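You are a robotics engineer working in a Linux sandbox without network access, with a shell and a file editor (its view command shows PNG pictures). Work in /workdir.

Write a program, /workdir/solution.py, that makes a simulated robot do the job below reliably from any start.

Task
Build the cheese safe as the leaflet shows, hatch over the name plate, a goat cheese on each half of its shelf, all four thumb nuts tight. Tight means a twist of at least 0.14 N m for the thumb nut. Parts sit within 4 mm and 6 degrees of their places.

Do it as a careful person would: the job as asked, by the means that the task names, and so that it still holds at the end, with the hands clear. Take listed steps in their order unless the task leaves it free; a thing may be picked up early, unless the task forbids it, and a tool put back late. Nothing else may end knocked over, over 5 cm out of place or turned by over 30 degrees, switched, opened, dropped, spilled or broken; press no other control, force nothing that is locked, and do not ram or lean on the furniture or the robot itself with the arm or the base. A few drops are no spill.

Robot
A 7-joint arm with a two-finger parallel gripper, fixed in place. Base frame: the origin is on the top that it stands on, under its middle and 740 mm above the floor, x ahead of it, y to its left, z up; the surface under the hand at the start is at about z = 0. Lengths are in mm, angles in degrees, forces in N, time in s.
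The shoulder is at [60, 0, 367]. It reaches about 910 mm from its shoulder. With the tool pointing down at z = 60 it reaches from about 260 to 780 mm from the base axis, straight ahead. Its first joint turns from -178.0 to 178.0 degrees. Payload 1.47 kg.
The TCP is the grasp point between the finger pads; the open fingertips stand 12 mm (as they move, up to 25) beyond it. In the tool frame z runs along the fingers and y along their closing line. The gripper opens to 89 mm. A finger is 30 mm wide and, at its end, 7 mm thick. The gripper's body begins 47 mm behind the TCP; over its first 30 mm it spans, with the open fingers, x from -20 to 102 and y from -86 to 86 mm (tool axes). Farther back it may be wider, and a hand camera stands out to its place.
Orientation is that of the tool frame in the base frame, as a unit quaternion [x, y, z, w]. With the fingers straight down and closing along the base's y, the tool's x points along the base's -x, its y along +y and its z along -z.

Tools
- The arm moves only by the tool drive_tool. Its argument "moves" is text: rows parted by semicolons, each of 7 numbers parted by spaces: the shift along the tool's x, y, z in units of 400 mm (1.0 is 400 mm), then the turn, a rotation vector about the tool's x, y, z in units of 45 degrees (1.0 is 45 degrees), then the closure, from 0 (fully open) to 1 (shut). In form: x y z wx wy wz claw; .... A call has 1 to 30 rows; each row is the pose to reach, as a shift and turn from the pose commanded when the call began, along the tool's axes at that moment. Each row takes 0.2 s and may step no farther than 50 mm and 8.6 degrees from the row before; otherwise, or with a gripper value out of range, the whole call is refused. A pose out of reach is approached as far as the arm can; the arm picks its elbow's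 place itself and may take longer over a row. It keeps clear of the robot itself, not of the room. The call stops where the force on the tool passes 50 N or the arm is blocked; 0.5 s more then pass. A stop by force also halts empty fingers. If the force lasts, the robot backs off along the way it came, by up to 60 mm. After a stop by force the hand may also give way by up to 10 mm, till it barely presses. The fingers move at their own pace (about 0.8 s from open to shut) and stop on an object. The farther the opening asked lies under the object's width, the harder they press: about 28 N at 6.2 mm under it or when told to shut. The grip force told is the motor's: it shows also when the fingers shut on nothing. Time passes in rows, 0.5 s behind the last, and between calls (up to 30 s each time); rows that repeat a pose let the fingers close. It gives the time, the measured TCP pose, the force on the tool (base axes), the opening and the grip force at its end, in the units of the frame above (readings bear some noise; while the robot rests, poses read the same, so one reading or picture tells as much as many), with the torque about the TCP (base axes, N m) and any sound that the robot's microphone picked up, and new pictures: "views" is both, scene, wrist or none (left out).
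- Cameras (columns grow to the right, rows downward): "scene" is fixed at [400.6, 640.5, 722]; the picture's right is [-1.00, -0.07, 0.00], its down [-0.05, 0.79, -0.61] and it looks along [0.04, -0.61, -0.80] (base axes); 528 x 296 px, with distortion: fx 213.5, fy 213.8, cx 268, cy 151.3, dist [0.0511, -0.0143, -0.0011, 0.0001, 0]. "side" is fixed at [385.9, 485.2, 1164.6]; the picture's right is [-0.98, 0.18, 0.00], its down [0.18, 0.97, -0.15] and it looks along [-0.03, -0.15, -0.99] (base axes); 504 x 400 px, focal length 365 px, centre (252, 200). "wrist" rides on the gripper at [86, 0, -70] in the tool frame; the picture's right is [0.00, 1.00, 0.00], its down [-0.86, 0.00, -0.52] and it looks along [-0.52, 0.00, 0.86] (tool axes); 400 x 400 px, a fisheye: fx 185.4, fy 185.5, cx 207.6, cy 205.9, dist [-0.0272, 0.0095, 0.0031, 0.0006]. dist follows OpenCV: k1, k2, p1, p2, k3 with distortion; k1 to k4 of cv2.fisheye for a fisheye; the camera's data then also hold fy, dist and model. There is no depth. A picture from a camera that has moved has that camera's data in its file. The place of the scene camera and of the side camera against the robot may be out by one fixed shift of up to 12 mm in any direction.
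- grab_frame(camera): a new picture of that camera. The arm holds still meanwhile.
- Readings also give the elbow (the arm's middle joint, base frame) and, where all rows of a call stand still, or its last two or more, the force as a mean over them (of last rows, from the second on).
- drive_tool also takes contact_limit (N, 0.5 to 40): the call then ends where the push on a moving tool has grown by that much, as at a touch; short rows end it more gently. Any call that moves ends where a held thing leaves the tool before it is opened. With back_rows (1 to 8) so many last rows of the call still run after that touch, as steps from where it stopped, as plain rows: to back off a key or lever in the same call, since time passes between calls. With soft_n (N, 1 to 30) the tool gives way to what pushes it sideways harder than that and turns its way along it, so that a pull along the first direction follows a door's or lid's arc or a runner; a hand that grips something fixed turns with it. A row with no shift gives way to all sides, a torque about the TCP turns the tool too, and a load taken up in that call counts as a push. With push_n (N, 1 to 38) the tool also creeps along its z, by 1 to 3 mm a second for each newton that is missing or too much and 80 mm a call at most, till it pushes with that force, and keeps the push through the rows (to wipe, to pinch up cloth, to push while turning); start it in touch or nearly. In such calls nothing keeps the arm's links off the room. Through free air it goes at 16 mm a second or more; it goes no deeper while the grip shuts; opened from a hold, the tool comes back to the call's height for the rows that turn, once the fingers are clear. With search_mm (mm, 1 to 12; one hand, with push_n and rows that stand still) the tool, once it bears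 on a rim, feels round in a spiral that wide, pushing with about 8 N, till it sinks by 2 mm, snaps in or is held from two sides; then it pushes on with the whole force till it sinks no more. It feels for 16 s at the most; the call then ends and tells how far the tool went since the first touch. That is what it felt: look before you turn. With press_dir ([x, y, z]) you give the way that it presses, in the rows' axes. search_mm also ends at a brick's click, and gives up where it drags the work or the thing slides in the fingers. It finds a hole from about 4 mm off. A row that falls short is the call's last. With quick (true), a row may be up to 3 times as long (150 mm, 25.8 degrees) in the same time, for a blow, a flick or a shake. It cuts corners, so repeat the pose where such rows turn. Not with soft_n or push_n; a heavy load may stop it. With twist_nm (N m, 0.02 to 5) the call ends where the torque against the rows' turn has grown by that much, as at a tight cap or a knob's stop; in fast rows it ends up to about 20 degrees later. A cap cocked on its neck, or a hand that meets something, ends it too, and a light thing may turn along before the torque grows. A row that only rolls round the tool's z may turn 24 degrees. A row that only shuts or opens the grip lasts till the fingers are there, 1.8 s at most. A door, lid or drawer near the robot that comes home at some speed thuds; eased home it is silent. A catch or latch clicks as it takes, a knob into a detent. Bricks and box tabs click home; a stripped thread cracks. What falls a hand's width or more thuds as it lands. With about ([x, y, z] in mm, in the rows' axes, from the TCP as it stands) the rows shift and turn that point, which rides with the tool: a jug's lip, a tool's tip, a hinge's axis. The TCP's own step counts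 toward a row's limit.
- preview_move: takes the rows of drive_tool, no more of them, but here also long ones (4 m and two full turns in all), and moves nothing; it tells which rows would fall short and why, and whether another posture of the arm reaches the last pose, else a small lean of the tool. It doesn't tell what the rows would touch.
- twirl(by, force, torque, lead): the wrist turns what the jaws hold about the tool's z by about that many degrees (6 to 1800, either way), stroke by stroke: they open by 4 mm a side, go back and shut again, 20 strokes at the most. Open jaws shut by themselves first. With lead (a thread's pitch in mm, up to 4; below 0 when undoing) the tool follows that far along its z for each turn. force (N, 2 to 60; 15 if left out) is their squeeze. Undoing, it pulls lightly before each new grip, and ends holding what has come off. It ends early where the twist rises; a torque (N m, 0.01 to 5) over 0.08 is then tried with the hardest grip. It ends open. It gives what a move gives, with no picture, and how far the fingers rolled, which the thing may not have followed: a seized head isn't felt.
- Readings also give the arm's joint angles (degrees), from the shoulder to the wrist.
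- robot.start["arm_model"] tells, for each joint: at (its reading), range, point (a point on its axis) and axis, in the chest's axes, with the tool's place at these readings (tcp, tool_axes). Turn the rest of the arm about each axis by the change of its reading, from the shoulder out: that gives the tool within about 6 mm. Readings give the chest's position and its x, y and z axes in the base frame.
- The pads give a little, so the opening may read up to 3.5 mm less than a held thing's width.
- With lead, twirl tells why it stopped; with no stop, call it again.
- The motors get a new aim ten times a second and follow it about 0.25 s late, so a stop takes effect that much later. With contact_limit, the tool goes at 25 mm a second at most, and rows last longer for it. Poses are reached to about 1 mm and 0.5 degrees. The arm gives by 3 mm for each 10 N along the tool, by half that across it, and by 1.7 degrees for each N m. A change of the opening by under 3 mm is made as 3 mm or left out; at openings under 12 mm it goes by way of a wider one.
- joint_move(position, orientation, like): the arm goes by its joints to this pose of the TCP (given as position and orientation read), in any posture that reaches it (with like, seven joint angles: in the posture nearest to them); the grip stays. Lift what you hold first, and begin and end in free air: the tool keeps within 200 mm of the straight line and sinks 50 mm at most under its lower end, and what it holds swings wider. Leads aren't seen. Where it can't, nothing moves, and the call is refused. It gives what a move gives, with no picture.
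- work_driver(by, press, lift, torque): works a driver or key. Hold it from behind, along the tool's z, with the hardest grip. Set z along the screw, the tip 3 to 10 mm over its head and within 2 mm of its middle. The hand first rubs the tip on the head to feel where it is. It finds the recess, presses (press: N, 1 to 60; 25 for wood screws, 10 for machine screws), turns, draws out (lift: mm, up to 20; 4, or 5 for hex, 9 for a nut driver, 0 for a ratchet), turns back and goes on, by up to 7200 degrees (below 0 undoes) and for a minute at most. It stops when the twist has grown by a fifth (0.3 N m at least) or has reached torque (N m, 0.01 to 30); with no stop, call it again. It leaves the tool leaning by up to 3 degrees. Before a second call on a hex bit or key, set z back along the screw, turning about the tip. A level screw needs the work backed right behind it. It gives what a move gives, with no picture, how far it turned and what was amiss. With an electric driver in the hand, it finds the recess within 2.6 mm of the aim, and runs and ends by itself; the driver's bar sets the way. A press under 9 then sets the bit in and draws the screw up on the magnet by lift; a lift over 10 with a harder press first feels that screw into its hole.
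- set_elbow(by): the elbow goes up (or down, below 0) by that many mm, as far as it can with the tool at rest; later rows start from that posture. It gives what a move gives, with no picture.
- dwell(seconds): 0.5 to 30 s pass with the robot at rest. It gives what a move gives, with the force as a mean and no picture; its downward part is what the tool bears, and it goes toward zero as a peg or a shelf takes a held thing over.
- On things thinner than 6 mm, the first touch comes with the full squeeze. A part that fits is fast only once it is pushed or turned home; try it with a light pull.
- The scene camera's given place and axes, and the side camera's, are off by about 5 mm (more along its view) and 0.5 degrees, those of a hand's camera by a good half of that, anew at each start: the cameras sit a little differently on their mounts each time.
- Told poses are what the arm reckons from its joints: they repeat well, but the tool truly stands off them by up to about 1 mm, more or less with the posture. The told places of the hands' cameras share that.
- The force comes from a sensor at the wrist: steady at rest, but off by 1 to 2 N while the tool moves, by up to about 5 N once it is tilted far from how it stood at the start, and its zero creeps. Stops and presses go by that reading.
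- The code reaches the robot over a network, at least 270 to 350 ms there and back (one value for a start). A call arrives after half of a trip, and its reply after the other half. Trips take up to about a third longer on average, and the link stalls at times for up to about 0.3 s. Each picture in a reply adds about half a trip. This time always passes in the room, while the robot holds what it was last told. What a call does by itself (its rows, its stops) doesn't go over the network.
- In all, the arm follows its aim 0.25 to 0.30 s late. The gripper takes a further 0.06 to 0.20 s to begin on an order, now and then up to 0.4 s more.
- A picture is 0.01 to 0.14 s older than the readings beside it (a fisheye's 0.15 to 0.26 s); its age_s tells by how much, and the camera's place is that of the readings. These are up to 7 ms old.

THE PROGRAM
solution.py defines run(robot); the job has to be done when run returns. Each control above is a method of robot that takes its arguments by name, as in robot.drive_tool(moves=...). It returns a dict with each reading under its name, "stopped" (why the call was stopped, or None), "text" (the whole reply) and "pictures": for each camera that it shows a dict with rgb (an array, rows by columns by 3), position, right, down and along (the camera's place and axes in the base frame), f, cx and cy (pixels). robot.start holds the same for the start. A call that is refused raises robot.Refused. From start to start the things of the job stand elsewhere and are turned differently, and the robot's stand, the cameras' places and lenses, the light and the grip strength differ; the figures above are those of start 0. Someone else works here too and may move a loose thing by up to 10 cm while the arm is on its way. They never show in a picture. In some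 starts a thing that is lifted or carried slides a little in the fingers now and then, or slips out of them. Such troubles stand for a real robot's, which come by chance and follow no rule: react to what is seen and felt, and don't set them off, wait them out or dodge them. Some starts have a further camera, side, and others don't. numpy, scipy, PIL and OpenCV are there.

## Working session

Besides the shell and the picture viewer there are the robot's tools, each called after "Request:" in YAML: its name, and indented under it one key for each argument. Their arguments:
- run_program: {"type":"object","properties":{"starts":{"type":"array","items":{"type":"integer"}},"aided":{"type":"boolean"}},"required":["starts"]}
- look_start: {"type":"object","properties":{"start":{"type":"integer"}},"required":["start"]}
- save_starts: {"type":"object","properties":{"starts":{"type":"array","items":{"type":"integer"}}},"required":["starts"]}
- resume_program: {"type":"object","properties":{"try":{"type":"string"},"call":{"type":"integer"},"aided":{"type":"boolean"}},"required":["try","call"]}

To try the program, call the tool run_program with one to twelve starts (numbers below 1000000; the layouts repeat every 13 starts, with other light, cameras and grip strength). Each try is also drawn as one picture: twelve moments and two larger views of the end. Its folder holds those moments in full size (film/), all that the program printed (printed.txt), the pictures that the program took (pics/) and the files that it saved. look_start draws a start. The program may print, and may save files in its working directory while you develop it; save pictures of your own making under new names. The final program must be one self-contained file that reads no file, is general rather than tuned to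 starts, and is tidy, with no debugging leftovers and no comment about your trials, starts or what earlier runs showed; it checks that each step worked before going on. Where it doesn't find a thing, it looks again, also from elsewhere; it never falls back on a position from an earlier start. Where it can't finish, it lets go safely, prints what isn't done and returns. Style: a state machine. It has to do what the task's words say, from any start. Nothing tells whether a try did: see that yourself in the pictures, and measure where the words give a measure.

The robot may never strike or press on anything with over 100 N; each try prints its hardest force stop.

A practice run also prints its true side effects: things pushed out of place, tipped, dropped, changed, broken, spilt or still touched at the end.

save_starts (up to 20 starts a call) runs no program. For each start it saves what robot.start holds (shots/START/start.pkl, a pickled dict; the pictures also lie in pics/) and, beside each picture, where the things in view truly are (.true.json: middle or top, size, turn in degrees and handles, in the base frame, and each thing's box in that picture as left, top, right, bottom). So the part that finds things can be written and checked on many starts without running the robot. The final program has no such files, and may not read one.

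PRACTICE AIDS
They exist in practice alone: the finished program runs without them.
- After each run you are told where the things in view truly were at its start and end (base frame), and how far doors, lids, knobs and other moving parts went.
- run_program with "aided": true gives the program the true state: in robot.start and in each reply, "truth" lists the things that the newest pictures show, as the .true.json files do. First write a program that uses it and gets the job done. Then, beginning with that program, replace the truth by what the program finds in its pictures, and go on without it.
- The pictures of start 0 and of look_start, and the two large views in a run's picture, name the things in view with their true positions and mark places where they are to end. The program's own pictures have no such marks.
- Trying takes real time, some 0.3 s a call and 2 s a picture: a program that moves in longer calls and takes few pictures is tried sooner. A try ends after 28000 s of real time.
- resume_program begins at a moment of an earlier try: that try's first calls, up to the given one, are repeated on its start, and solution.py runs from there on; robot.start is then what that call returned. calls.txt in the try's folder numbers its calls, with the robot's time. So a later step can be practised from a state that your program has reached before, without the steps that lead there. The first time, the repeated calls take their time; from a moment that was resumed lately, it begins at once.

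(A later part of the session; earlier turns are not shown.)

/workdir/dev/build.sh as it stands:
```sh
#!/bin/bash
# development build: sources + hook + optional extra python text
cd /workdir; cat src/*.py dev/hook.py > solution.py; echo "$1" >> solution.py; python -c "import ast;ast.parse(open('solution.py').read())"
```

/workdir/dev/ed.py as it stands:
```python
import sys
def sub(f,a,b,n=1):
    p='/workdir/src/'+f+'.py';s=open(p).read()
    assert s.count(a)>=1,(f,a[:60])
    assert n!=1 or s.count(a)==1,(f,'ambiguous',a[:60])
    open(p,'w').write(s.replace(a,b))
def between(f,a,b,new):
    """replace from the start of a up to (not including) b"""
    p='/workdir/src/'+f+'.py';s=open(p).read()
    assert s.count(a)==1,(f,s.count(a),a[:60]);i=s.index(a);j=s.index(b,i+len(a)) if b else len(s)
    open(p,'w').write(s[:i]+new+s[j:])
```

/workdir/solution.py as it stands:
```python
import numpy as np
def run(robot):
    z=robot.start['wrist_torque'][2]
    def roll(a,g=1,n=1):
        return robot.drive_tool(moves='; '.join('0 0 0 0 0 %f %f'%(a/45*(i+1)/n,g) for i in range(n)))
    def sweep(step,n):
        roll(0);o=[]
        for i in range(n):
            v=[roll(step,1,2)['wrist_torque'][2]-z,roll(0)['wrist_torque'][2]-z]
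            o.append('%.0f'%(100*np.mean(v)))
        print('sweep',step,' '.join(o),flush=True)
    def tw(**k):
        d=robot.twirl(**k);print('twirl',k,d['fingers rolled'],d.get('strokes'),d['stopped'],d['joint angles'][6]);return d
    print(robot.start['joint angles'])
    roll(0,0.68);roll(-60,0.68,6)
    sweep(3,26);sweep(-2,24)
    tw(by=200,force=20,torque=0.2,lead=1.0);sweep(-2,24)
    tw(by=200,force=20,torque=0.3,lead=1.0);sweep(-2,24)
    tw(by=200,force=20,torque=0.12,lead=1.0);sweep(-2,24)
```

```bash
cd /workdir; cat src/h_robot.py src/j_seat.py
```

```text
# ---------------------------------------------------------------- driving the robot

FULLY_OPEN = 88.9
GIVE = np.r_[0.15, 0.15, 0.3, np.radians([1.7] * 3)]  # how the tool gives, along its axes, for a N or a N m


class Arm:
    """The robot's controls in terms of poses. `tool` is the commanded pose, reckoned as the camera's told place is."""

    def __init__(self, robot):
        self.robot, self.kinematics = robot, Kinematics(robot.start)
        self.mount, self.bias = np.eye(4), np.eye(4)
        self._read(robot.start)
        self.tool, self.asked = self.reading, self.opening

    def _read(self, reply):
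        self.reading = pose(Rotation.from_quat(reply['orientation']).as_matrix(), reply['position'])
        self.posture = np.array(reply['joint angles'], float)
        self.wrench = np.r_[reply['force'], reply['wrist_torque']]
        self.opening, self.squeeze, self.stopped = reply['opening'], reply['finger_force'], reply.get('stopped')
        self.mean_force, self.rolled = reply.get('mean force', reply['force']), reply.get('fingers rolled', 0)

    @property
    def measured(self):
        return self.reading @ self.bias

    def _call(self, control, target=None, **arguments):
        """Runs a control that is to bring the tool to the target. Returns whether it did."""
        try:
            reply = control(**arguments)
        except self.robot.Refused as refusal:
            raise Trouble(f'a move was refused: {refusal}') from refusal
        self._read(reply)
        arrived = target is not None and not self.stopped and all(np.less(apart(self.measured, target), (8, 4)))
        self.tool = target if arrived else self.measured
        return arrived

    def attempt(self, *targets, step=25.0, **options):
        """Moves the tool straight through the targets, in rows of `step` at most. Returns whether it got there."""
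        rows, last = [], self.tool
        for target in targets:
            distance, turning = apart(last, target)
            n = max(1, math.ceil(distance / step - 0.01), math.ceil(turning / min(6, step)))
            rows += [blend(last, target, (i + 1) / n) for i in range(n)]
            last = target
        closure = np.clip(1 - self.asked / FULLY_OPEN, 0, 1)
        for batch in (rows[i:i + 30] for i in range(0, len(rows), 30)):
            twists = [untwist(inverse(self.tool) @ row) / np.repeat([400, math.pi / 4], 3) for row in batch]
            moves = '; '.join(' '.join(f'{value:.6f}' for value in (*row, closure)) for row in twists)
            if not self._call(self.robot.drive_tool, batch[-1], moves=moves, **options):
                return False
        return True

    def move(self, *targets, **options):
        if not self.attempt(*targets, **options):
            raise Trouble(self.stopped or 'the arm fell short')

    def descend(self, *targets):
        """Moves down among the things, ready to stop at a touch."""
        self.move(*targets, step=12, contact_limit=10)

    def roll(self, degrees):
        self.move(*(self.tool @ turn(Z, degrees * share) for share in (0.25, 0.5, 0.75, 1)))

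    def grip(self, opening):
        self.asked, tool = opening, self.tool
        if not self.attempt(tool):  # a squeeze that eases can be taken for a loss of the load
            self.move(tool)

    def feel(self):
        """Reads the force anew, as a mean at rest."""
        self.move(self.tool)
        self.wrench = np.r_[self.mean_force, self.wrench[3:]]

    def swing(self, postures):
        """Turns the joints through the postures, in legs so short that the tool's path is the planned one.
        Returns whether the arm has kept to them."""
        for a, b in zip(postures, postures[1:]):
            stops = np.linspace(a, b, 1 + math.ceil((np.abs(b - a) / (45, 30, 45, 35, 60, 45, 120)).max()))
            for before, after in itertools.pairwise(stops):
                tools = self.kinematics.chain(np.linspace(before, after, 7))[0]
                try:
                    arrived = self._call(self.robot.joint_move, tools[-1], position=tools[-1, :3, 3].tolist(), like=after.tolist(),
                                         orientation=Rotation.from_matrix(tools[-1, :3, :3]).as_quat().tolist())
                except Trouble:
                    note('refused', before.round(), after.round())
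                    arrived = self.attempt(*tools[1:])
                if self.stopped:
                    raise Trouble(self.stopped)
                if not arrived or np.abs(self.posture - after).max() > 25:
                    note('astray', arrived, self.posture, after.round())
                    return False
        return True

    def twirl(self, **arguments):
        self._call(self.robot.twirl, **arguments)
        self.asked = self.opening

    def look(self):
        view = View(self.robot.grab_frame(camera='wrist')['pictures']['wrist'], self.opening, self.mount)
        self.tool, self.bias = view.tool, inverse(self.reading) @ view.tool
        return view

    def deflection(self, wrench):
        """The twist by which the tool gives to a force and a torque, these in the room's axes."""
        return GIVE * (wrench.reshape(2, 3) @ self.tool[:3, :3]).ravel()


def lattice(pitches, reaches):
    """Offsets (x, y, yaw) on a grid with these pitches, nearest first, within an ellipsoid with these half axes."""
    axes = [np.arange(-int(reach / pitch), int(reach / pitch) + 1) * pitch for pitch, reach in zip(pitches, reaches)]
    spots = np.array(list(itertools.product(*axes)))
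    away = np.linalg.norm(spots / np.maximum(reaches, 1e-6), axis=1)
    return [flat(*spots[i]) for i in np.argsort(away, kind='stable')[1:] if away[i] <= 1.01]


class Feeler:
    """Lowers a held part by touch. The part is told to be at `place @ offset @ part`, where `offset` is found on the way."""

    def __init__(self, arm, held, place):
        self.arm, self.held, self.place, self.zero = arm, held, place, None
        self.offset, self.part = LEVEL, inverse(place) @ arm.tool @ held
        self.tare()

    def tare(self):
        self.arm.feel()
        self.zero = self.arm.wrench

    def bears(self, touch):
        """Whether the part is pushed up with that force; a near thing is read a second time."""
        if touch < self.force[2] < touch + 0.6:
            self.arm.feel()
        return self.force[2] > touch

    @property
    def force(self):
        """The force on the part, in the axes of its place."""
        return (self.arm.wrench - self.zero)[:3] @ self.place[:3, :3]

    @property
    def height(self):
        """How high the part truly is over its place."""
        return (self.offset @ self.part)[2, 3] + GIVE[2] * self.force[2]

    def go(self, *parts, offset=None, **options):
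        self.offset, self.part = self.offset if offset is None else offset, parts[-1]
        self.arm.move(*(self.place @ self.offset @ part @ inverse(self.held) for part in parts), **options)

    def relax(self):
        """Lets the offset follow the forces from the side."""
        wrench = (self.arm.wrench - self.zero) * (1, 1, 0, 1, 1, 1)
        wrench -= np.clip(wrench, *np.outer((-1, 1), np.repeat([0.3, 0.06], 3)))
        eased = self.arm.tool @ twist(self.arm.deflection(wrench))
        self.offset = inverse(self.place) @ eased @ self.held @ inverse(self.part)

    def lower(self, goal, step, touch, offsets=(), pivot=(0, 0, 0)):
        """Moves the part to `goal` step by step. Where it lands on something, tries the offsets. Returns whether it got there."""
        start, corners = self.part, np.array([[-LONG, 0, 0], [LONG, 0, 0]])
        n = max(1, math.ceil(np.abs(apply(goal, corners) - apply(start, corners))[:, 2].max() / step))
        for i in range(1, n + 1):
            self.relax()
            self.go(blend(start, goal, i / n), **({'step': 5, 'contact_limit': touch} if step > 5 else {'step': 2}))
            if self.bears(touch) and not self._search(offsets, pivot, touch):
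                return False
        return True

    def _search(self, offsets, pivot, touch):
        landed, origin, lift = self.part, self.offset, shift(z=0.5 * self.force[2] + 0.8)
        deeper = shift(z=min(0, 0.3 * (self.force[2] - touch) - 0.45)) @ landed
        for offset in offsets:
            here, there = inverse(about(pivot, offset) @ origin) @ self.offset, about(pivot, offset) @ origin
            self.go(here @ lift @ landed, here @ lift @ landed, lift @ landed, lift @ landed, deeper, offset=there)
            if self.force[2] < 0.8 * touch:
                return True
        return False

    def nudge(self, direction, farthest, step, touch, back):
        """Shifts the part sideways till it bears on something, then back by `back`."""
        for _ in range(math.ceil(farthest / step)):
            self.go(self.part, offset=shift(*step * direction) @ self.offset)
            if -self.force @ direction > touch:
                break
        self.relax()
        self.go(self.part, offset=shift(*-back * direction) @ self.offset)

    def screw(self, degrees, push):
        """Turns the part clockwise while it bears down lightly."""
        n = math.ceil(degrees / 45)
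        for _ in range(n):
            self.relax()
            sink = np.clip(GIVE[2] * (push - self.force[2]), -1, 1) + PITCH * degrees / n / 360
            self.go(shift(z=-sink) @ self.part @ turn(Z, -degrees / n))

    def regrip(self, degrees):
        """Opens the jaws a little, rolls them back round the part and shuts them again."""
        self.unload()
        self.arm.grip(self.arm.opening + 5)
        self.go(*(self.part @ turn(Z, degrees * share) for share in (0.25, 0.5, 0.75, 1)))
        self.arm.grip(0)

    def is_fast(self):
        """Whether the part withstands a light pull."""
        part, slack = self.part, GIVE[2] * self.force[2]
        for lift in (1.0, 1.9, 2.8, 3.7):
            self.go(shift(z=slack + lift) @ part)
            fast = self.force[2] < -1.5
            if fast:
                break
        note('pull', lift, self.force[2])
        self.go(part)
        return fast

    def unload(self):
        self.relax()
        self.go(shift(z=GIVE[2] * max(self.force[2] - 0.5, 0)) @ self.part)


# ---------------------------------------------------------------- joints made by touch

HOVER = 9.0  # how high a part waits over the first thing that it could meet
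# and how much higher for the parts that may have slid in the fingers without the camera telling
UNSEEN_SLIDE = {NUT: 11.0, CHEESE: 11.0, LONG_SCREEN: 24.0, SHORT_SCREEN: 24.0, HATCH: 24.0}


def come_to_rest(feeler, touch=3.0, tolerance=2.6):
    """Lowers the part until it is borne. Returns whether that is at the height of its place."""
    borne = not feeler.lower(shift(z=-tolerance - 4), 1.2, touch)
    note('rest', borne, round(feeler.height, 1), feeler.force.round(1))
    return borne and feeler.height < tolerance


def seat_post(feeler, entry):
    """Over the rod and into the socket. The post is left to the outside of its play, which gives the panels more room."""
    if not (feeler.lower(shift(z=entry - 9), 2.6, 7, lattice((2.5, 2.5, 1), (6, 6, 0))) and feeler.lower(shift(z=8.5), 25, 12)
            and feeler.lower(shift(z=2), 1.3, 2.5, lattice((0.8, 0.8, 2), (1.7, 1.7, 6.5)))):
        return False
    feeler.nudge(-unit(X + Y), 3.5, 1.2, 1.2, 0)
    return come_to_rest(feeler)


def gauge_panel(feeler, shape, gripped, outward, aside, level):
    """Touches a level surface beside the panel's way with each lower corner.
    Returns how the panel sits in the fingers, if that is no longer as it was `gripped`."""
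    hover, half, touches = feeler.part, shape.high[0], []
    beside = shift(y=aside) @ hover
    feeler.go(beside, step=6)
    for side in (1, -1):
        corner = (side * half, 0, 0)
        touching = shift(side * outward, aside, level) @ about(corner, turn(Y, side * math.degrees(8 / half)))
        feeler.go(shift(z=UNSEEN_SLIDE[shape]) @ touching, step=6)
        feeler.tare()
        if feeler.lower(shift(z=-14) @ touching, 1.3, 0.7):
            raise Trouble('the panel does not touch where it should')
        touches.append((inverse(feeler.place) @ feeler.arm.measured, corner))
        feeler.go(shift(z=UNSEEN_SLIDE[shape] + 4) @ touching, step=6)
    feeler.go(beside, hover, offset=LEVEL, step=6)
    held = gripped
    for _ in range(4):
        sags = [apply(tool @ held, corner)[2] - level for tool, corner in touches]
        pad, pitch = apply(inverse(held), (0, 0, 14)), (sags[0] - sags[1]) / (2 * half)
        held = held @ shift(z=-np.mean(sags) - pitch * pad[0]) @ about(pad, turn(Y, math.degrees(pitch)))
    note('gauge', vp(inverse(gripped) @ held))
    return held if np.any(np.greater(apart(gripped, held), (3.2, 1.3))) else gripped


def seat_panel(feeler, entry, half, start, slant, inward, drop):
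    """The lower corner on the camera's side goes into its groove, `inward` of its place, and on to the groove's bottom.
    Then the other corner, which was `slant` higher, comes down. With a `drop`, the panel is left to slide that far by itself."""
    lead = np.sign(apply(inverse(feeler.held), CAMERA[:3, 3])[0])
    corner, sway = (lead * half, 0, 0), math.degrees(0.7 / (2 * half))
    slanted = about(corner, turn(Y, lead * math.degrees(slant / (2 * half))))
    feeler.go(shift(z=start + 4) @ slanted, offset=shift(-lead * inward), step=6)
    feeler.tare()
    if not feeler.lower(shift(z=entry - 5) @ slanted, 1, 0.9, lattice((1.8, 0.7, 1), (3.7, 2.9, 0))):
        return False
    feeler.nudge(lead * X, 8, 1.0, 0.9, 0.2)
    return (feeler.lower(shift(z=entry - 5), 1.3, 0.9, lattice((0.6, 1, sway), (1.3, 0, 5.2 * sway)), corner)
            and feeler.lower(shift(z=entry - 10), 2, 2, lattice((0.6, 1, sway), (1.3, 0, 3.2 * sway)), corner)
            and feeler.lower(shift(z=max(drop, 5)), 13, 12) and (drop > 0 or come_to_rest(feeler, feeler.force[2] + 6, 5)))


def seat_plate(feeler, entry):
    """The shelf between the posts, or the roof onto the rods."""
    return (feeler.lower(shift(z=entry - 6), 1, 1.0, lattice((0.8, 0.8, 0.45), (2.5, 2.5, 1.4)))
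            and feeler.lower(shift(z=3), 11, 9) and come_to_rest(feeler, max(4.0, feeler.force[2] + 2)))


def start_nut(feeler, back, ahead):
    """Onto the tip of the rod and round by most of a turn, in as few strokes as the hand's room to roll `back` and `ahead` allows.
    Returns whether the thread has taken."""
    first = feeler.part
    for offset in [LEVEL] + lattice((1.8, 1.8, 1), (2.6, 2.6, 0)):
        if feeler.is_fast():
            return True
        height = feeler.part[2, 3] + 4
        rolls = np.linspace(0 if offset is LEVEL else -ahead, back, 5)
        feeler.go(shift(z=4) @ feeler.part)
        feeler.go(*(pose((first @ turn(Z, roll))[:3, :3], (0, 0, height)) for roll in rolls), offset=offset)
        feeler.tare()
        landed = not feeler.lower(shift(z=-height - 3) @ feeler.part, 1.2, 2.5)
        note('nut at', landed, round(feeler.height, 2), feeler.force, offset[:2, 3], feeler.offset[:2, 3], back, ahead)
        for stroke in range(math.ceil(280 / max(back + ahead, 40)) if landed else 0):
            if stroke:
                feeler.regrip(back + ahead)
            feeler.screw(back + ahead, 3)
    return feeler.is_fast()


def seat(feeler, shape, goal):
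    """Brings the held part from its hover to rest at the goal. Returns whether it is there."""
    if shape is CHEESE:
        feeler.lower(shift(z=-1.5), 1.5, 0.6)
        return feeler.height < 15
    if not goal.carrier:  # a firm push stands a screen squarely on its edge
        return come_to_rest(feeler, 8.0 if shape in RACKED else 1.0, 14 if shape in UNSEEN_SLIDE else 6)
    if shape is POST:
        return seat_post(feeler, goal.entry)
    if shape in (SHELF, ROOF):
        return seat_plate(feeler, goal.entry)
    if shape is HATCH and goal.job:
        return seat_panel(feeler, SOCKET_FLOOR + POST_HEIGHT - DECK, LONG, goal.entry, 6.5, 0.8, goal.drop)
    return seat_panel(feeler, goal.entry, shape.high[0], goal.entry, 12, 2, goal.drop)
```

```bash
cd /workdir; cat dev/smoke.py; cat /tmp/dryA.txt; ps aux | grep python | head
```

```text
# offline smoke test of the seat routines with a fake arm
exec(open('/workdir/dev/common.py').read())
class FA:
    wrench=np.zeros(6);tool=downward((400,0,200),0);n=0;floor=0;fast=False;rolled=0
    def move(s,*T,**o):
        for t in T:
            d=untwist(inverse(s.tool)@t)[5]; s.tool=t; z=(s.tool@held)[2,3]-s.floor
            if z<0: s.rolled+=math.degrees(d); s.fast|=s.rolled>400
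        s.n+=1;s.wrench=np.r_[0,0,(-z if s.fast else max(0,-z))/0.3,0,0,0]
    deflection=Arm.deflection
    def feel(s): pass
for st in leaflet_steps():
    j=st[0];g=fitting_grasps(j.shape)[0];held=inverse(g.tool);a=FA();a.tool=shift(400,0,j.entry+HOVER+UNSEEN_SLIDE.get(j.shape,0))@g.tool
    f=Feeler(a,held,shift(400))
    if j.shape is NUT: a.floor=6.3; print(start_nut(f,100,200),a.n,a.rolled)
    else: print(j.name,seat(f,j.shape,Goal(j,1,j.seat,LEVEL,j.entry)),a.n)

class GA(FA):
    measured=property(lambda s:s.tool)
    def move(s,*T,**o):
        s.tool=T[-1];s.n+=1;z=apply(s.tool@true,[[-half,0,0],[half,0,0]])[:,2].min()-100
        s.wrench=np.r_[0,0,max(0,-z)/0.5,0,0,0]
for sh in (SHORT_SCREEN,HATCH):
  for k,sl,sw in ((0,0,0),(50,5,4),(121,9,-8)):
    g=fitting_grasps(sh)[k];held=inverse(g.tool);half=sh.high[0];true=shift(z=14+sl)@turn(Y,sw)@shift(z=-14)@held
    a=GA();a.tool=shift(400,0,133)@g.tool;h=gauge_panel(Feeler(a,held,shift(400)),sh,held,10,10.5,100);print(vp(inverse(true)@h),a.n)
5 cpu 97 post3.7 post3.8 post2.9 >post4.2 post1.1 shor2.4 shor4.6 long3.4 shel1.8 chee2.5 chee2.2 shor0.6 shor1.3 >long1.7 long0.2 roof0.0 >nut4.4 >nut4.2 nut0.9 cent250 roll330 >nut4.3 nut0.9 cent280 roll335 >nut5.1 nut0.9 cent290 roll330 >nut3.9 nut2.3 cent280 roll330 hatc1.3 LEFT []
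6 cpu 86 post1.1 post1.6 >post4.8 post1.1 >post1.6 post1.5 shor2.0 shor2.3 long2.9 shel2.7 chee2.1 chee1.7 shor0.2 shor0.2 >long1.7 long0.2 roof0.2 >nut5.1 nut0.6 cent310 roll330 >nut6.0 nut1.1 cent280 roll330 >nut3.7 nut1.1 cent290 roll330 >nut8.6 nut1.2 cent280 roll335 hatc1.3 LEFT []
agent    17494  0.0  0.0   4320  2648 ?        S    21:29   0:00 grep python
```

```bash
cd /workdir; cat > /tmp/e.py <<'E'
exec(open('/workdir/dev/ed.py').read())
sub('j_seat',"max(back + ahead, 40)","max(back + ahead, 20)")
E
python /tmp/e.py; sed -i 's/    def feel(s): pass/    opening=19\n    def feel(s): pass\n    def grip(s,o): pass/' dev/smoke.py; sed -i 's/start_nut(f,100,200)/start_nut(f,20,40)/' dev/smoke.py; dev/build.sh "def STOP(b,state): return DEV['clock']>5600"; OMP_NUM_THREADS=1 python dev/smoke.py 2>&1 | tail -30; cat /tmp/dryA.txt | tail -1
```

```text
  [0] pull 3.7 0
  [0] nut at True 6.3 (0 0 3) (0 0) (0 0) 20 40
  [0] pull 3.7 0
  [0] nut at True 6.3 (0 0 4.87) (-1.8 0) (-1.8 0) 20 40
  [0] pull 3.7 0
  [0] nut at True 6.3 (0 0 4.87) (0 -1.8) (0 -1.8) 20 40
  [0] pull 3.7 0
  [0] nut at True 6.3 (0 0 4.87) (0 1.8) (0 1.8) 20 40
  [0] pull 3.7 0
  [0] nut at True 6.3 (0 0 4.87) (1.8 0) (1.8 0) 20 40
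  [0] pull 3.7 0
  [0] nut at True 6.3 (0 0 4.87) (-1.8 -1.8) (-1.8 -1.8) 20 40
  [0] pull 3.7 0
  [0] nut at True 6.3 (0 0 4.87) (-1.8 1.8) (-1.8 1.8) 20 40
  [0] pull 1 -3.33
True 224 420.0000000000001
  [0] rest True -0 (0 0 6.7)
hatch True 81
  [0] gauge (-0 0 1.35 -0 0 0)
[ 0. -0.  0. -0. -0.  0.] 46
  [0] gauge (4.46 -0 -3.16 0 -4.43 0)
[ 0.04  0.    0.8  -0.   -0.43 -0.  ] 39
  [0] gauge (7.54 0 -7.68 0 -7.18 -0)
[-4.13  0.    1.35  0.    0.82  0.  ] 32
  [0] gauge (0 0 1.34 -0 -0 0)
[-0. -0.  0. -0. -0.  0.] 46
  [0] gauge (11.97 0 -3.13 0 -4.13 -0)
[ 0.    0.    0.57 -0.   -0.13 -0.  ] 39
  [0] gauge (13.97 -0 -8.86 0 -4.75 0)
[-12.96   0.     0.34   0.     3.25   0.  ] 30
6 cpu 86 post1.1 post1.6 >post4.8 post1.1 >post1.6 post1.5 shor2.0 shor2.3 long2.9 shel2.7 chee2.1 chee1.7 shor0.2 shor0.2 >long1.7 long0.2 roof0.2 >nut5.1 nut0.6 cent310 roll330 >nut6.0 nut1.1 cent280 roll330 >nut3.7 nut1.1 cent290 roll330 >nut8.6 nut1.2 cent280 roll335 hatc1.3 LEFT []
```

Request:
run_program:
  starts: [79,81]
  aided: true

```text
start 79: the program ran to its end; ended at 993 s after 487 calls; force stops 0; side effects: none; picture: runs/029_start79/film.png
truly, at the start (base frame, mm): slate base middle [292.0, -54.0, 92.0], turned 48.0 degrees; grooved post middle [240.0, 55.0, 15.0], turned -43.0 degrees; grooved post middle [-84.0, 315.0, 15.0], turned -175.0 degrees; grooved post middle [42.0, 298.0, 15.0], turned 106.0 degrees; grooved post middle [207.0, 431.0, 73.0], turned -83.0 degrees; short screen middle [394.0, 190.0, 39.0], turned -135.0 degrees; short screen middle [366.0, 218.0, 39.0], turned -135.0 degrees; short screen middle [338.0, 246.0, 39.0], turned -135.0 degrees; short screen middle [310.0, 275.0, 39.0], turned -135.0 degrees;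 long screen middle [282.0, 303.0, 39.0], turned -135.0 degrees; long screen middle [254.0, 332.0, 39.0], turned -135.0 degrees; sliding hatch middle [225.0, 360.0, 93.0], turned -135.0 degrees; divided shelf middle [747.0, -123.0, 17.0], turned 137.0 degrees; goat cheese middle [564.0, 7.0, 20.0], turned 104.0 degrees; goat cheese middle [499.0, 125.0, 19.0], turned -22.0 degrees; notched roof middle [568.0, -188.0, 22.0], turned 135.0 degrees
truly, at the end (base frame, mm): slate base middle [292.0, -54.0, 92.0], turned 48.0 degrees; grooved post middle [240.0, 54.0, 15.0], turned -43.0 degrees; grooved post middle [277.0, -163.0, 93.0], turned 48.0 degrees; grooved post middle [306.0, 54.0, 93.0], turned -132.0 degrees; grooved post middle [398.0, -30.0, 93.0], turned 137.0 degrees; short screen middle [394.0, 190.0, 39.0], turned -135.0 degrees; short screen middle [366.0, 218.0, 39.0], turned -135.0 degrees; short screen middle [338.0, 246.0, 39.0], turned -135.0 degrees; short screen middle [310.0, 275.0, 39.0], turned -135.0 degrees; long screen middle [282.0, 303.0, 39.0], turned -135.0 degrees; long screen middle [254.0, 332.0, 39.0], turned -135.0 degrees; sliding hatch middle [225.0, 360.0, 93.0], turned -135.0 degrees; divided shelf middle [747.0, -123.0, 17.0], turned 137.0 degrees; goat cheese middle [564.0, 7.0, 20.0], turned 104.0 degrees; goat cheese middle [499.0, 125.0, 19.0], turned -22.0 degrees; notched roof middle [568.0, -188.0, 22.0], turned 135.0 degrees
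carry: the arm cannot swing to where it is wanted
carry: the arm cannot swing to where it is wanted
carry: the arm cannot swing to where it is wanted
carry: the arm cannot swing to where it is wanted
RETIRE call 483 t 986 cpu 278
not done: back left post, lower back screen, lower left screen, lower right screen, shelf, left cheese, right 
 312 MB

start 81: the program ran to its end; ended at 4242 s after 2101 calls; force stops 0; side effects: none; picture: runs/029_start81/film.png
truly, at the start (base frame, mm): slate base middle [317.0, -39.0, 92.0], turned -136.0 degrees; grooved post middle [424.0, -125.0, 73.0], turned 42.0 degrees; grooved post middle [24.0, 322.0, 15.0], turned 67.0 degrees; grooved post middle [179.0, 239.0, 79.0], turned -48.0 degrees; grooved post middle [162.0, 527.0, 73.0], turned 112.0 degrees; short screen middle [369.0, 276.0, 39.0], turned -139.0 degrees; short screen middle [343.0, 307.0, 39.0], turned -139.0 degrees; short screen middle [317.0, 337.0, 39.0], turned -139.0 degrees; short screen middle [291.0, 367.0, 39.0], turned -139.0 degrees; long screen middle [265.0, 398.0, 39.0], turned -139.0 degrees; long screen middle [239.0, 428.0, 39.0], turned -139.0 degrees; sliding hatch middle [213.0, 459.0, 93.0], turned -139.0 degrees; divided shelf middle [777.0, -57.0, 17.0], turned 136.0 degrees; goat cheese middle [672.0, 91.0, 23.0], turned 22.0 degrees; goat cheese middle [552.0, 151.0, 19.0], turned -115.0 degrees; notched roof middle [580.0, -210.0, 22.0], turned 135.0 degrees
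truly, at the end (base frame, mm): slate base middle [318.0, -39.0, 92.0], turned -137.0 degrees; grooved post middle [341.0, 67.0, 93.0], turned -137.0 degrees; grooved post middle [209.0, -56.0, 93.0], turned -46.0 degrees; grooved post middle [426.0, -22.0, 93.0], turned 133.0 degrees; grooved post middle [295.0, -146.0, 93.0], turned 44.0 degrees; short screen middle [383.0, 22.0, 58.0], turned 133.0 degrees; short screen middle [252.0, -101.0, 58.0], turned -46.0 degrees; short screen middle [384.0, 23.0, 131.0], turned -47.0 degrees; short screen middle [253.0, -102.0, 131.0], turned 133.0 degrees; long screen middle [361.0, -84.0, 58.0], turned -136.0 degrees; long screen middle [360.0, -84.0, 131.0], turned -136.0 degrees; sliding hatch middle [275.0, 6.0, 112.0], turned -137.0 degrees; divided shelf middle [321.0, -42.0, 107.0], turned -137.0 degrees; goat cheese middle [351.0, -7.0, 113.0], turned -145.0 degrees; goat cheese middle [286.0, -70.0, 113.0], turned -71.0 degrees; notched roof middle [318.0, -39.0, 187.0], turned -137.0 degrees
insert: stopped in row 5: the force on the tool changed by as much as was asked; the commanded pose now lies o
grasp: the shelf is not where it was
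RETIRE call 2100 t 4240 cpu 208
the cheese safe is built
 279 MB
```

```bash
cd /workdir; grep -v '^[A-Z]* call' runs/029_start79/trace.txt | cut -c1-170 | tail -60
```

```text
  [305] in hand 0.79 (-1.26 0.19 1.22 0.16 -0.77 -0.57) 30 (0.77 0.79 0.77 0.56 0.7 0.55 0.46 0.54 0.49)
  [316] rest True -0.1 (0.2 0.3 1.2)
  [316] seat True height -0.1 (0.03 0.05 -0 -0 -0 -0) (0.2 0.3 1.2)
  [325] refind post 0.76 (-20.2 439 72.6) (1.3 0.4)
  [325] grooves (1.77 1.7 -1.79 -2.21)
  [325] plan post front left post cost 2.7 (0 0 135 0 180 0) (276 -163 20)
  [329] last look 0.79 (0.4 0.1)
  [332] grip 30 27.2 (0.1 -0.1 0.2 0.01 0 0.01)
  [337] in hand 0.83 (-0.47 -0 -0.13 -0.11 0.29 0.24) 30 (0.83 0.83 0.83 0.46 0.31 0.55 0.27 0.59 0.36)
  [337] carrier 0.78 (0.12 -0.24 -0.02 0.04 0.02 0.32)
  [339] in hand 0.84 (-0.69 0.06 0.09 -0.09 0.33 0.03) 30 (0.84 0.84 0.84 0.52 0.39 0.55 0.31 0.7 0.55)
  [339] carrier 0.77 (0.21 0.04 0.06 -0.03 0.01 0.05)
  [365] rest True 0.1 (-0.1 1.2 4.4)
  [365] seat True height 0.1 (-0.48 -0.29 0 0 -0 0) (-0.1 1.2 4.4)
  [369] grooves (0 1 -1.22 -0.67)
  [369] placed post 0.84 (-0.25 0.01 -0.2 0.02 0.13 0.49)
no part of this step can be taken
  [430] leads post ((1.05 (239 53 15)) (0.46 (415 164 12)) (0.43 (726 -113 19)) (0.48 (188 243 15)) (0.4 (662 -274 31)) (0.42 (681 -480 31)) (0.41 (647 650 80)))
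  [442] refind post 0.78 (240 53.7 15.5) (1.2 0.2)
  [450] refind post 0.93 (239.9 53.9 15.4) (0.1 90.5)
  [450] plan post None cost 13.9 (0 -34.6 47.5 -69.28 69.28 69.28) (100 440 145)
  [460] last look 0.86 (0.3 0.2)
  [463] grip 30 27.3 (0.2 0.4 0 -0.07 0.04 -0.01)
  [465] shun (-7.9 7 27.9 160.5 163.9 -13.8 -11.8) (86 61 47 71 -77 152 151) False
carry: the arm cannot swing to where it is wanted
  [466] shun (-7.8 7 27.8 160.5 163.8 -13.7 -11.7) (86 61 47 71 -77 152 151) False
carry: the arm cannot swing to where it is wanted
  [467] shun (-7.8 7 27.8 160.5 163.8 -13.7 -11.7) (86 61 47 71 -77 152 151) False
carry: the arm cannot swing to where it is wanted
  [468] shun (-7.8 7 27.8 160.5 163.8 -13.7 -11.7) (88 36 40 110 -76 126 151) False
carry: the arm cannot swing to where it is wanted
  [469] shun (-7.8 7 27.8 160.5 163.8 -13.7 -11.7) (88 36 40 110 -76 126 151) False
carry: the arm cannot swing to where it is wanted
  [470] shun (-7.8 7 27.8 160.5 163.8 -13.7 -11.7) (88 36 40 110 -76 126 151) False
carry: the arm cannot swing to where it is wanted
  [471] shun (-7.8 7 27.8 160.5 163.8 -13.7 -11.7) (88 36 40 110 -76 126 151) False
carry: the arm cannot swing to where it is wanted
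  [472] shun (-7.8 7 27.8 160.5 163.8 -13.7 -11.7) (88 36 40 110 -76 126 151) False
carry: the arm cannot swing to where it is wanted
  [473] shun (-7.8 7 27.8 160.5 163.8 -13.7 -11.7) (88 36 40 110 -76 126 151) False
carry: the arm cannot swing to where it is wanted
  [474] shun (-7.8 7 27.8 160.5 163.8 -13.7 -11.7) (88 36 40 110 -76 126 151) False
carry: the arm cannot swing to where it is wanted
  [475] shun (-7.8 7 27.8 160.5 163.8 -13.7 -11.7) (88 36 40 110 -76 126 151) False
carry: the arm cannot swing to where it is wanted
  [476] shun (-7.8 7 27.8 160.5 163.8 -13.7 -11.7) (88 36 40 110 -76 126 151) False
carry: the arm cannot swing to where it is wanted
  [477] shun (-7.8 7 27.8 160.5 163.8 -13.7 -11.7) (88 36 40 110 -76 126 151) False
carry: the arm cannot swing to where it is wanted
  [478] shun (-7.8 7 27.8 160.5 163.8 -13.7 -11.7) (88 36 40 110 -76 126 151) False
carry: the arm cannot swing to where it is wanted
  [479] shun (-7.8 7 27.8 160.5 163.8 -13.7 -11.7) (88 36 40 110 -76 126 151) False
carry: the arm cannot swing to where it is wanted
  [480] shun (-7.8 7 27.8 160.5 163.8 -13.7 -11.7) (88 36 40 110 -76 126 151) False
carry: the arm cannot swing to where it is wanted
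  [481] shun (-7.8 7 27.8 160.5 163.8 -13.7 -11.7) (88 36 40 110 -76 126 151) False
carry: the arm cannot swing to where it is wanted
  [482] shun (-7.8 7 27.8 160.5 163.8 -13.7 -11.7) (88 36 40 110 -76 126 151) False
carry: the arm cannot swing to where it is wanted
not done: back left post, lower back screen, lower left screen, lower right screen, shelf, left cheese, right cheese, upper back screen, upper left screen, upper right sc
```

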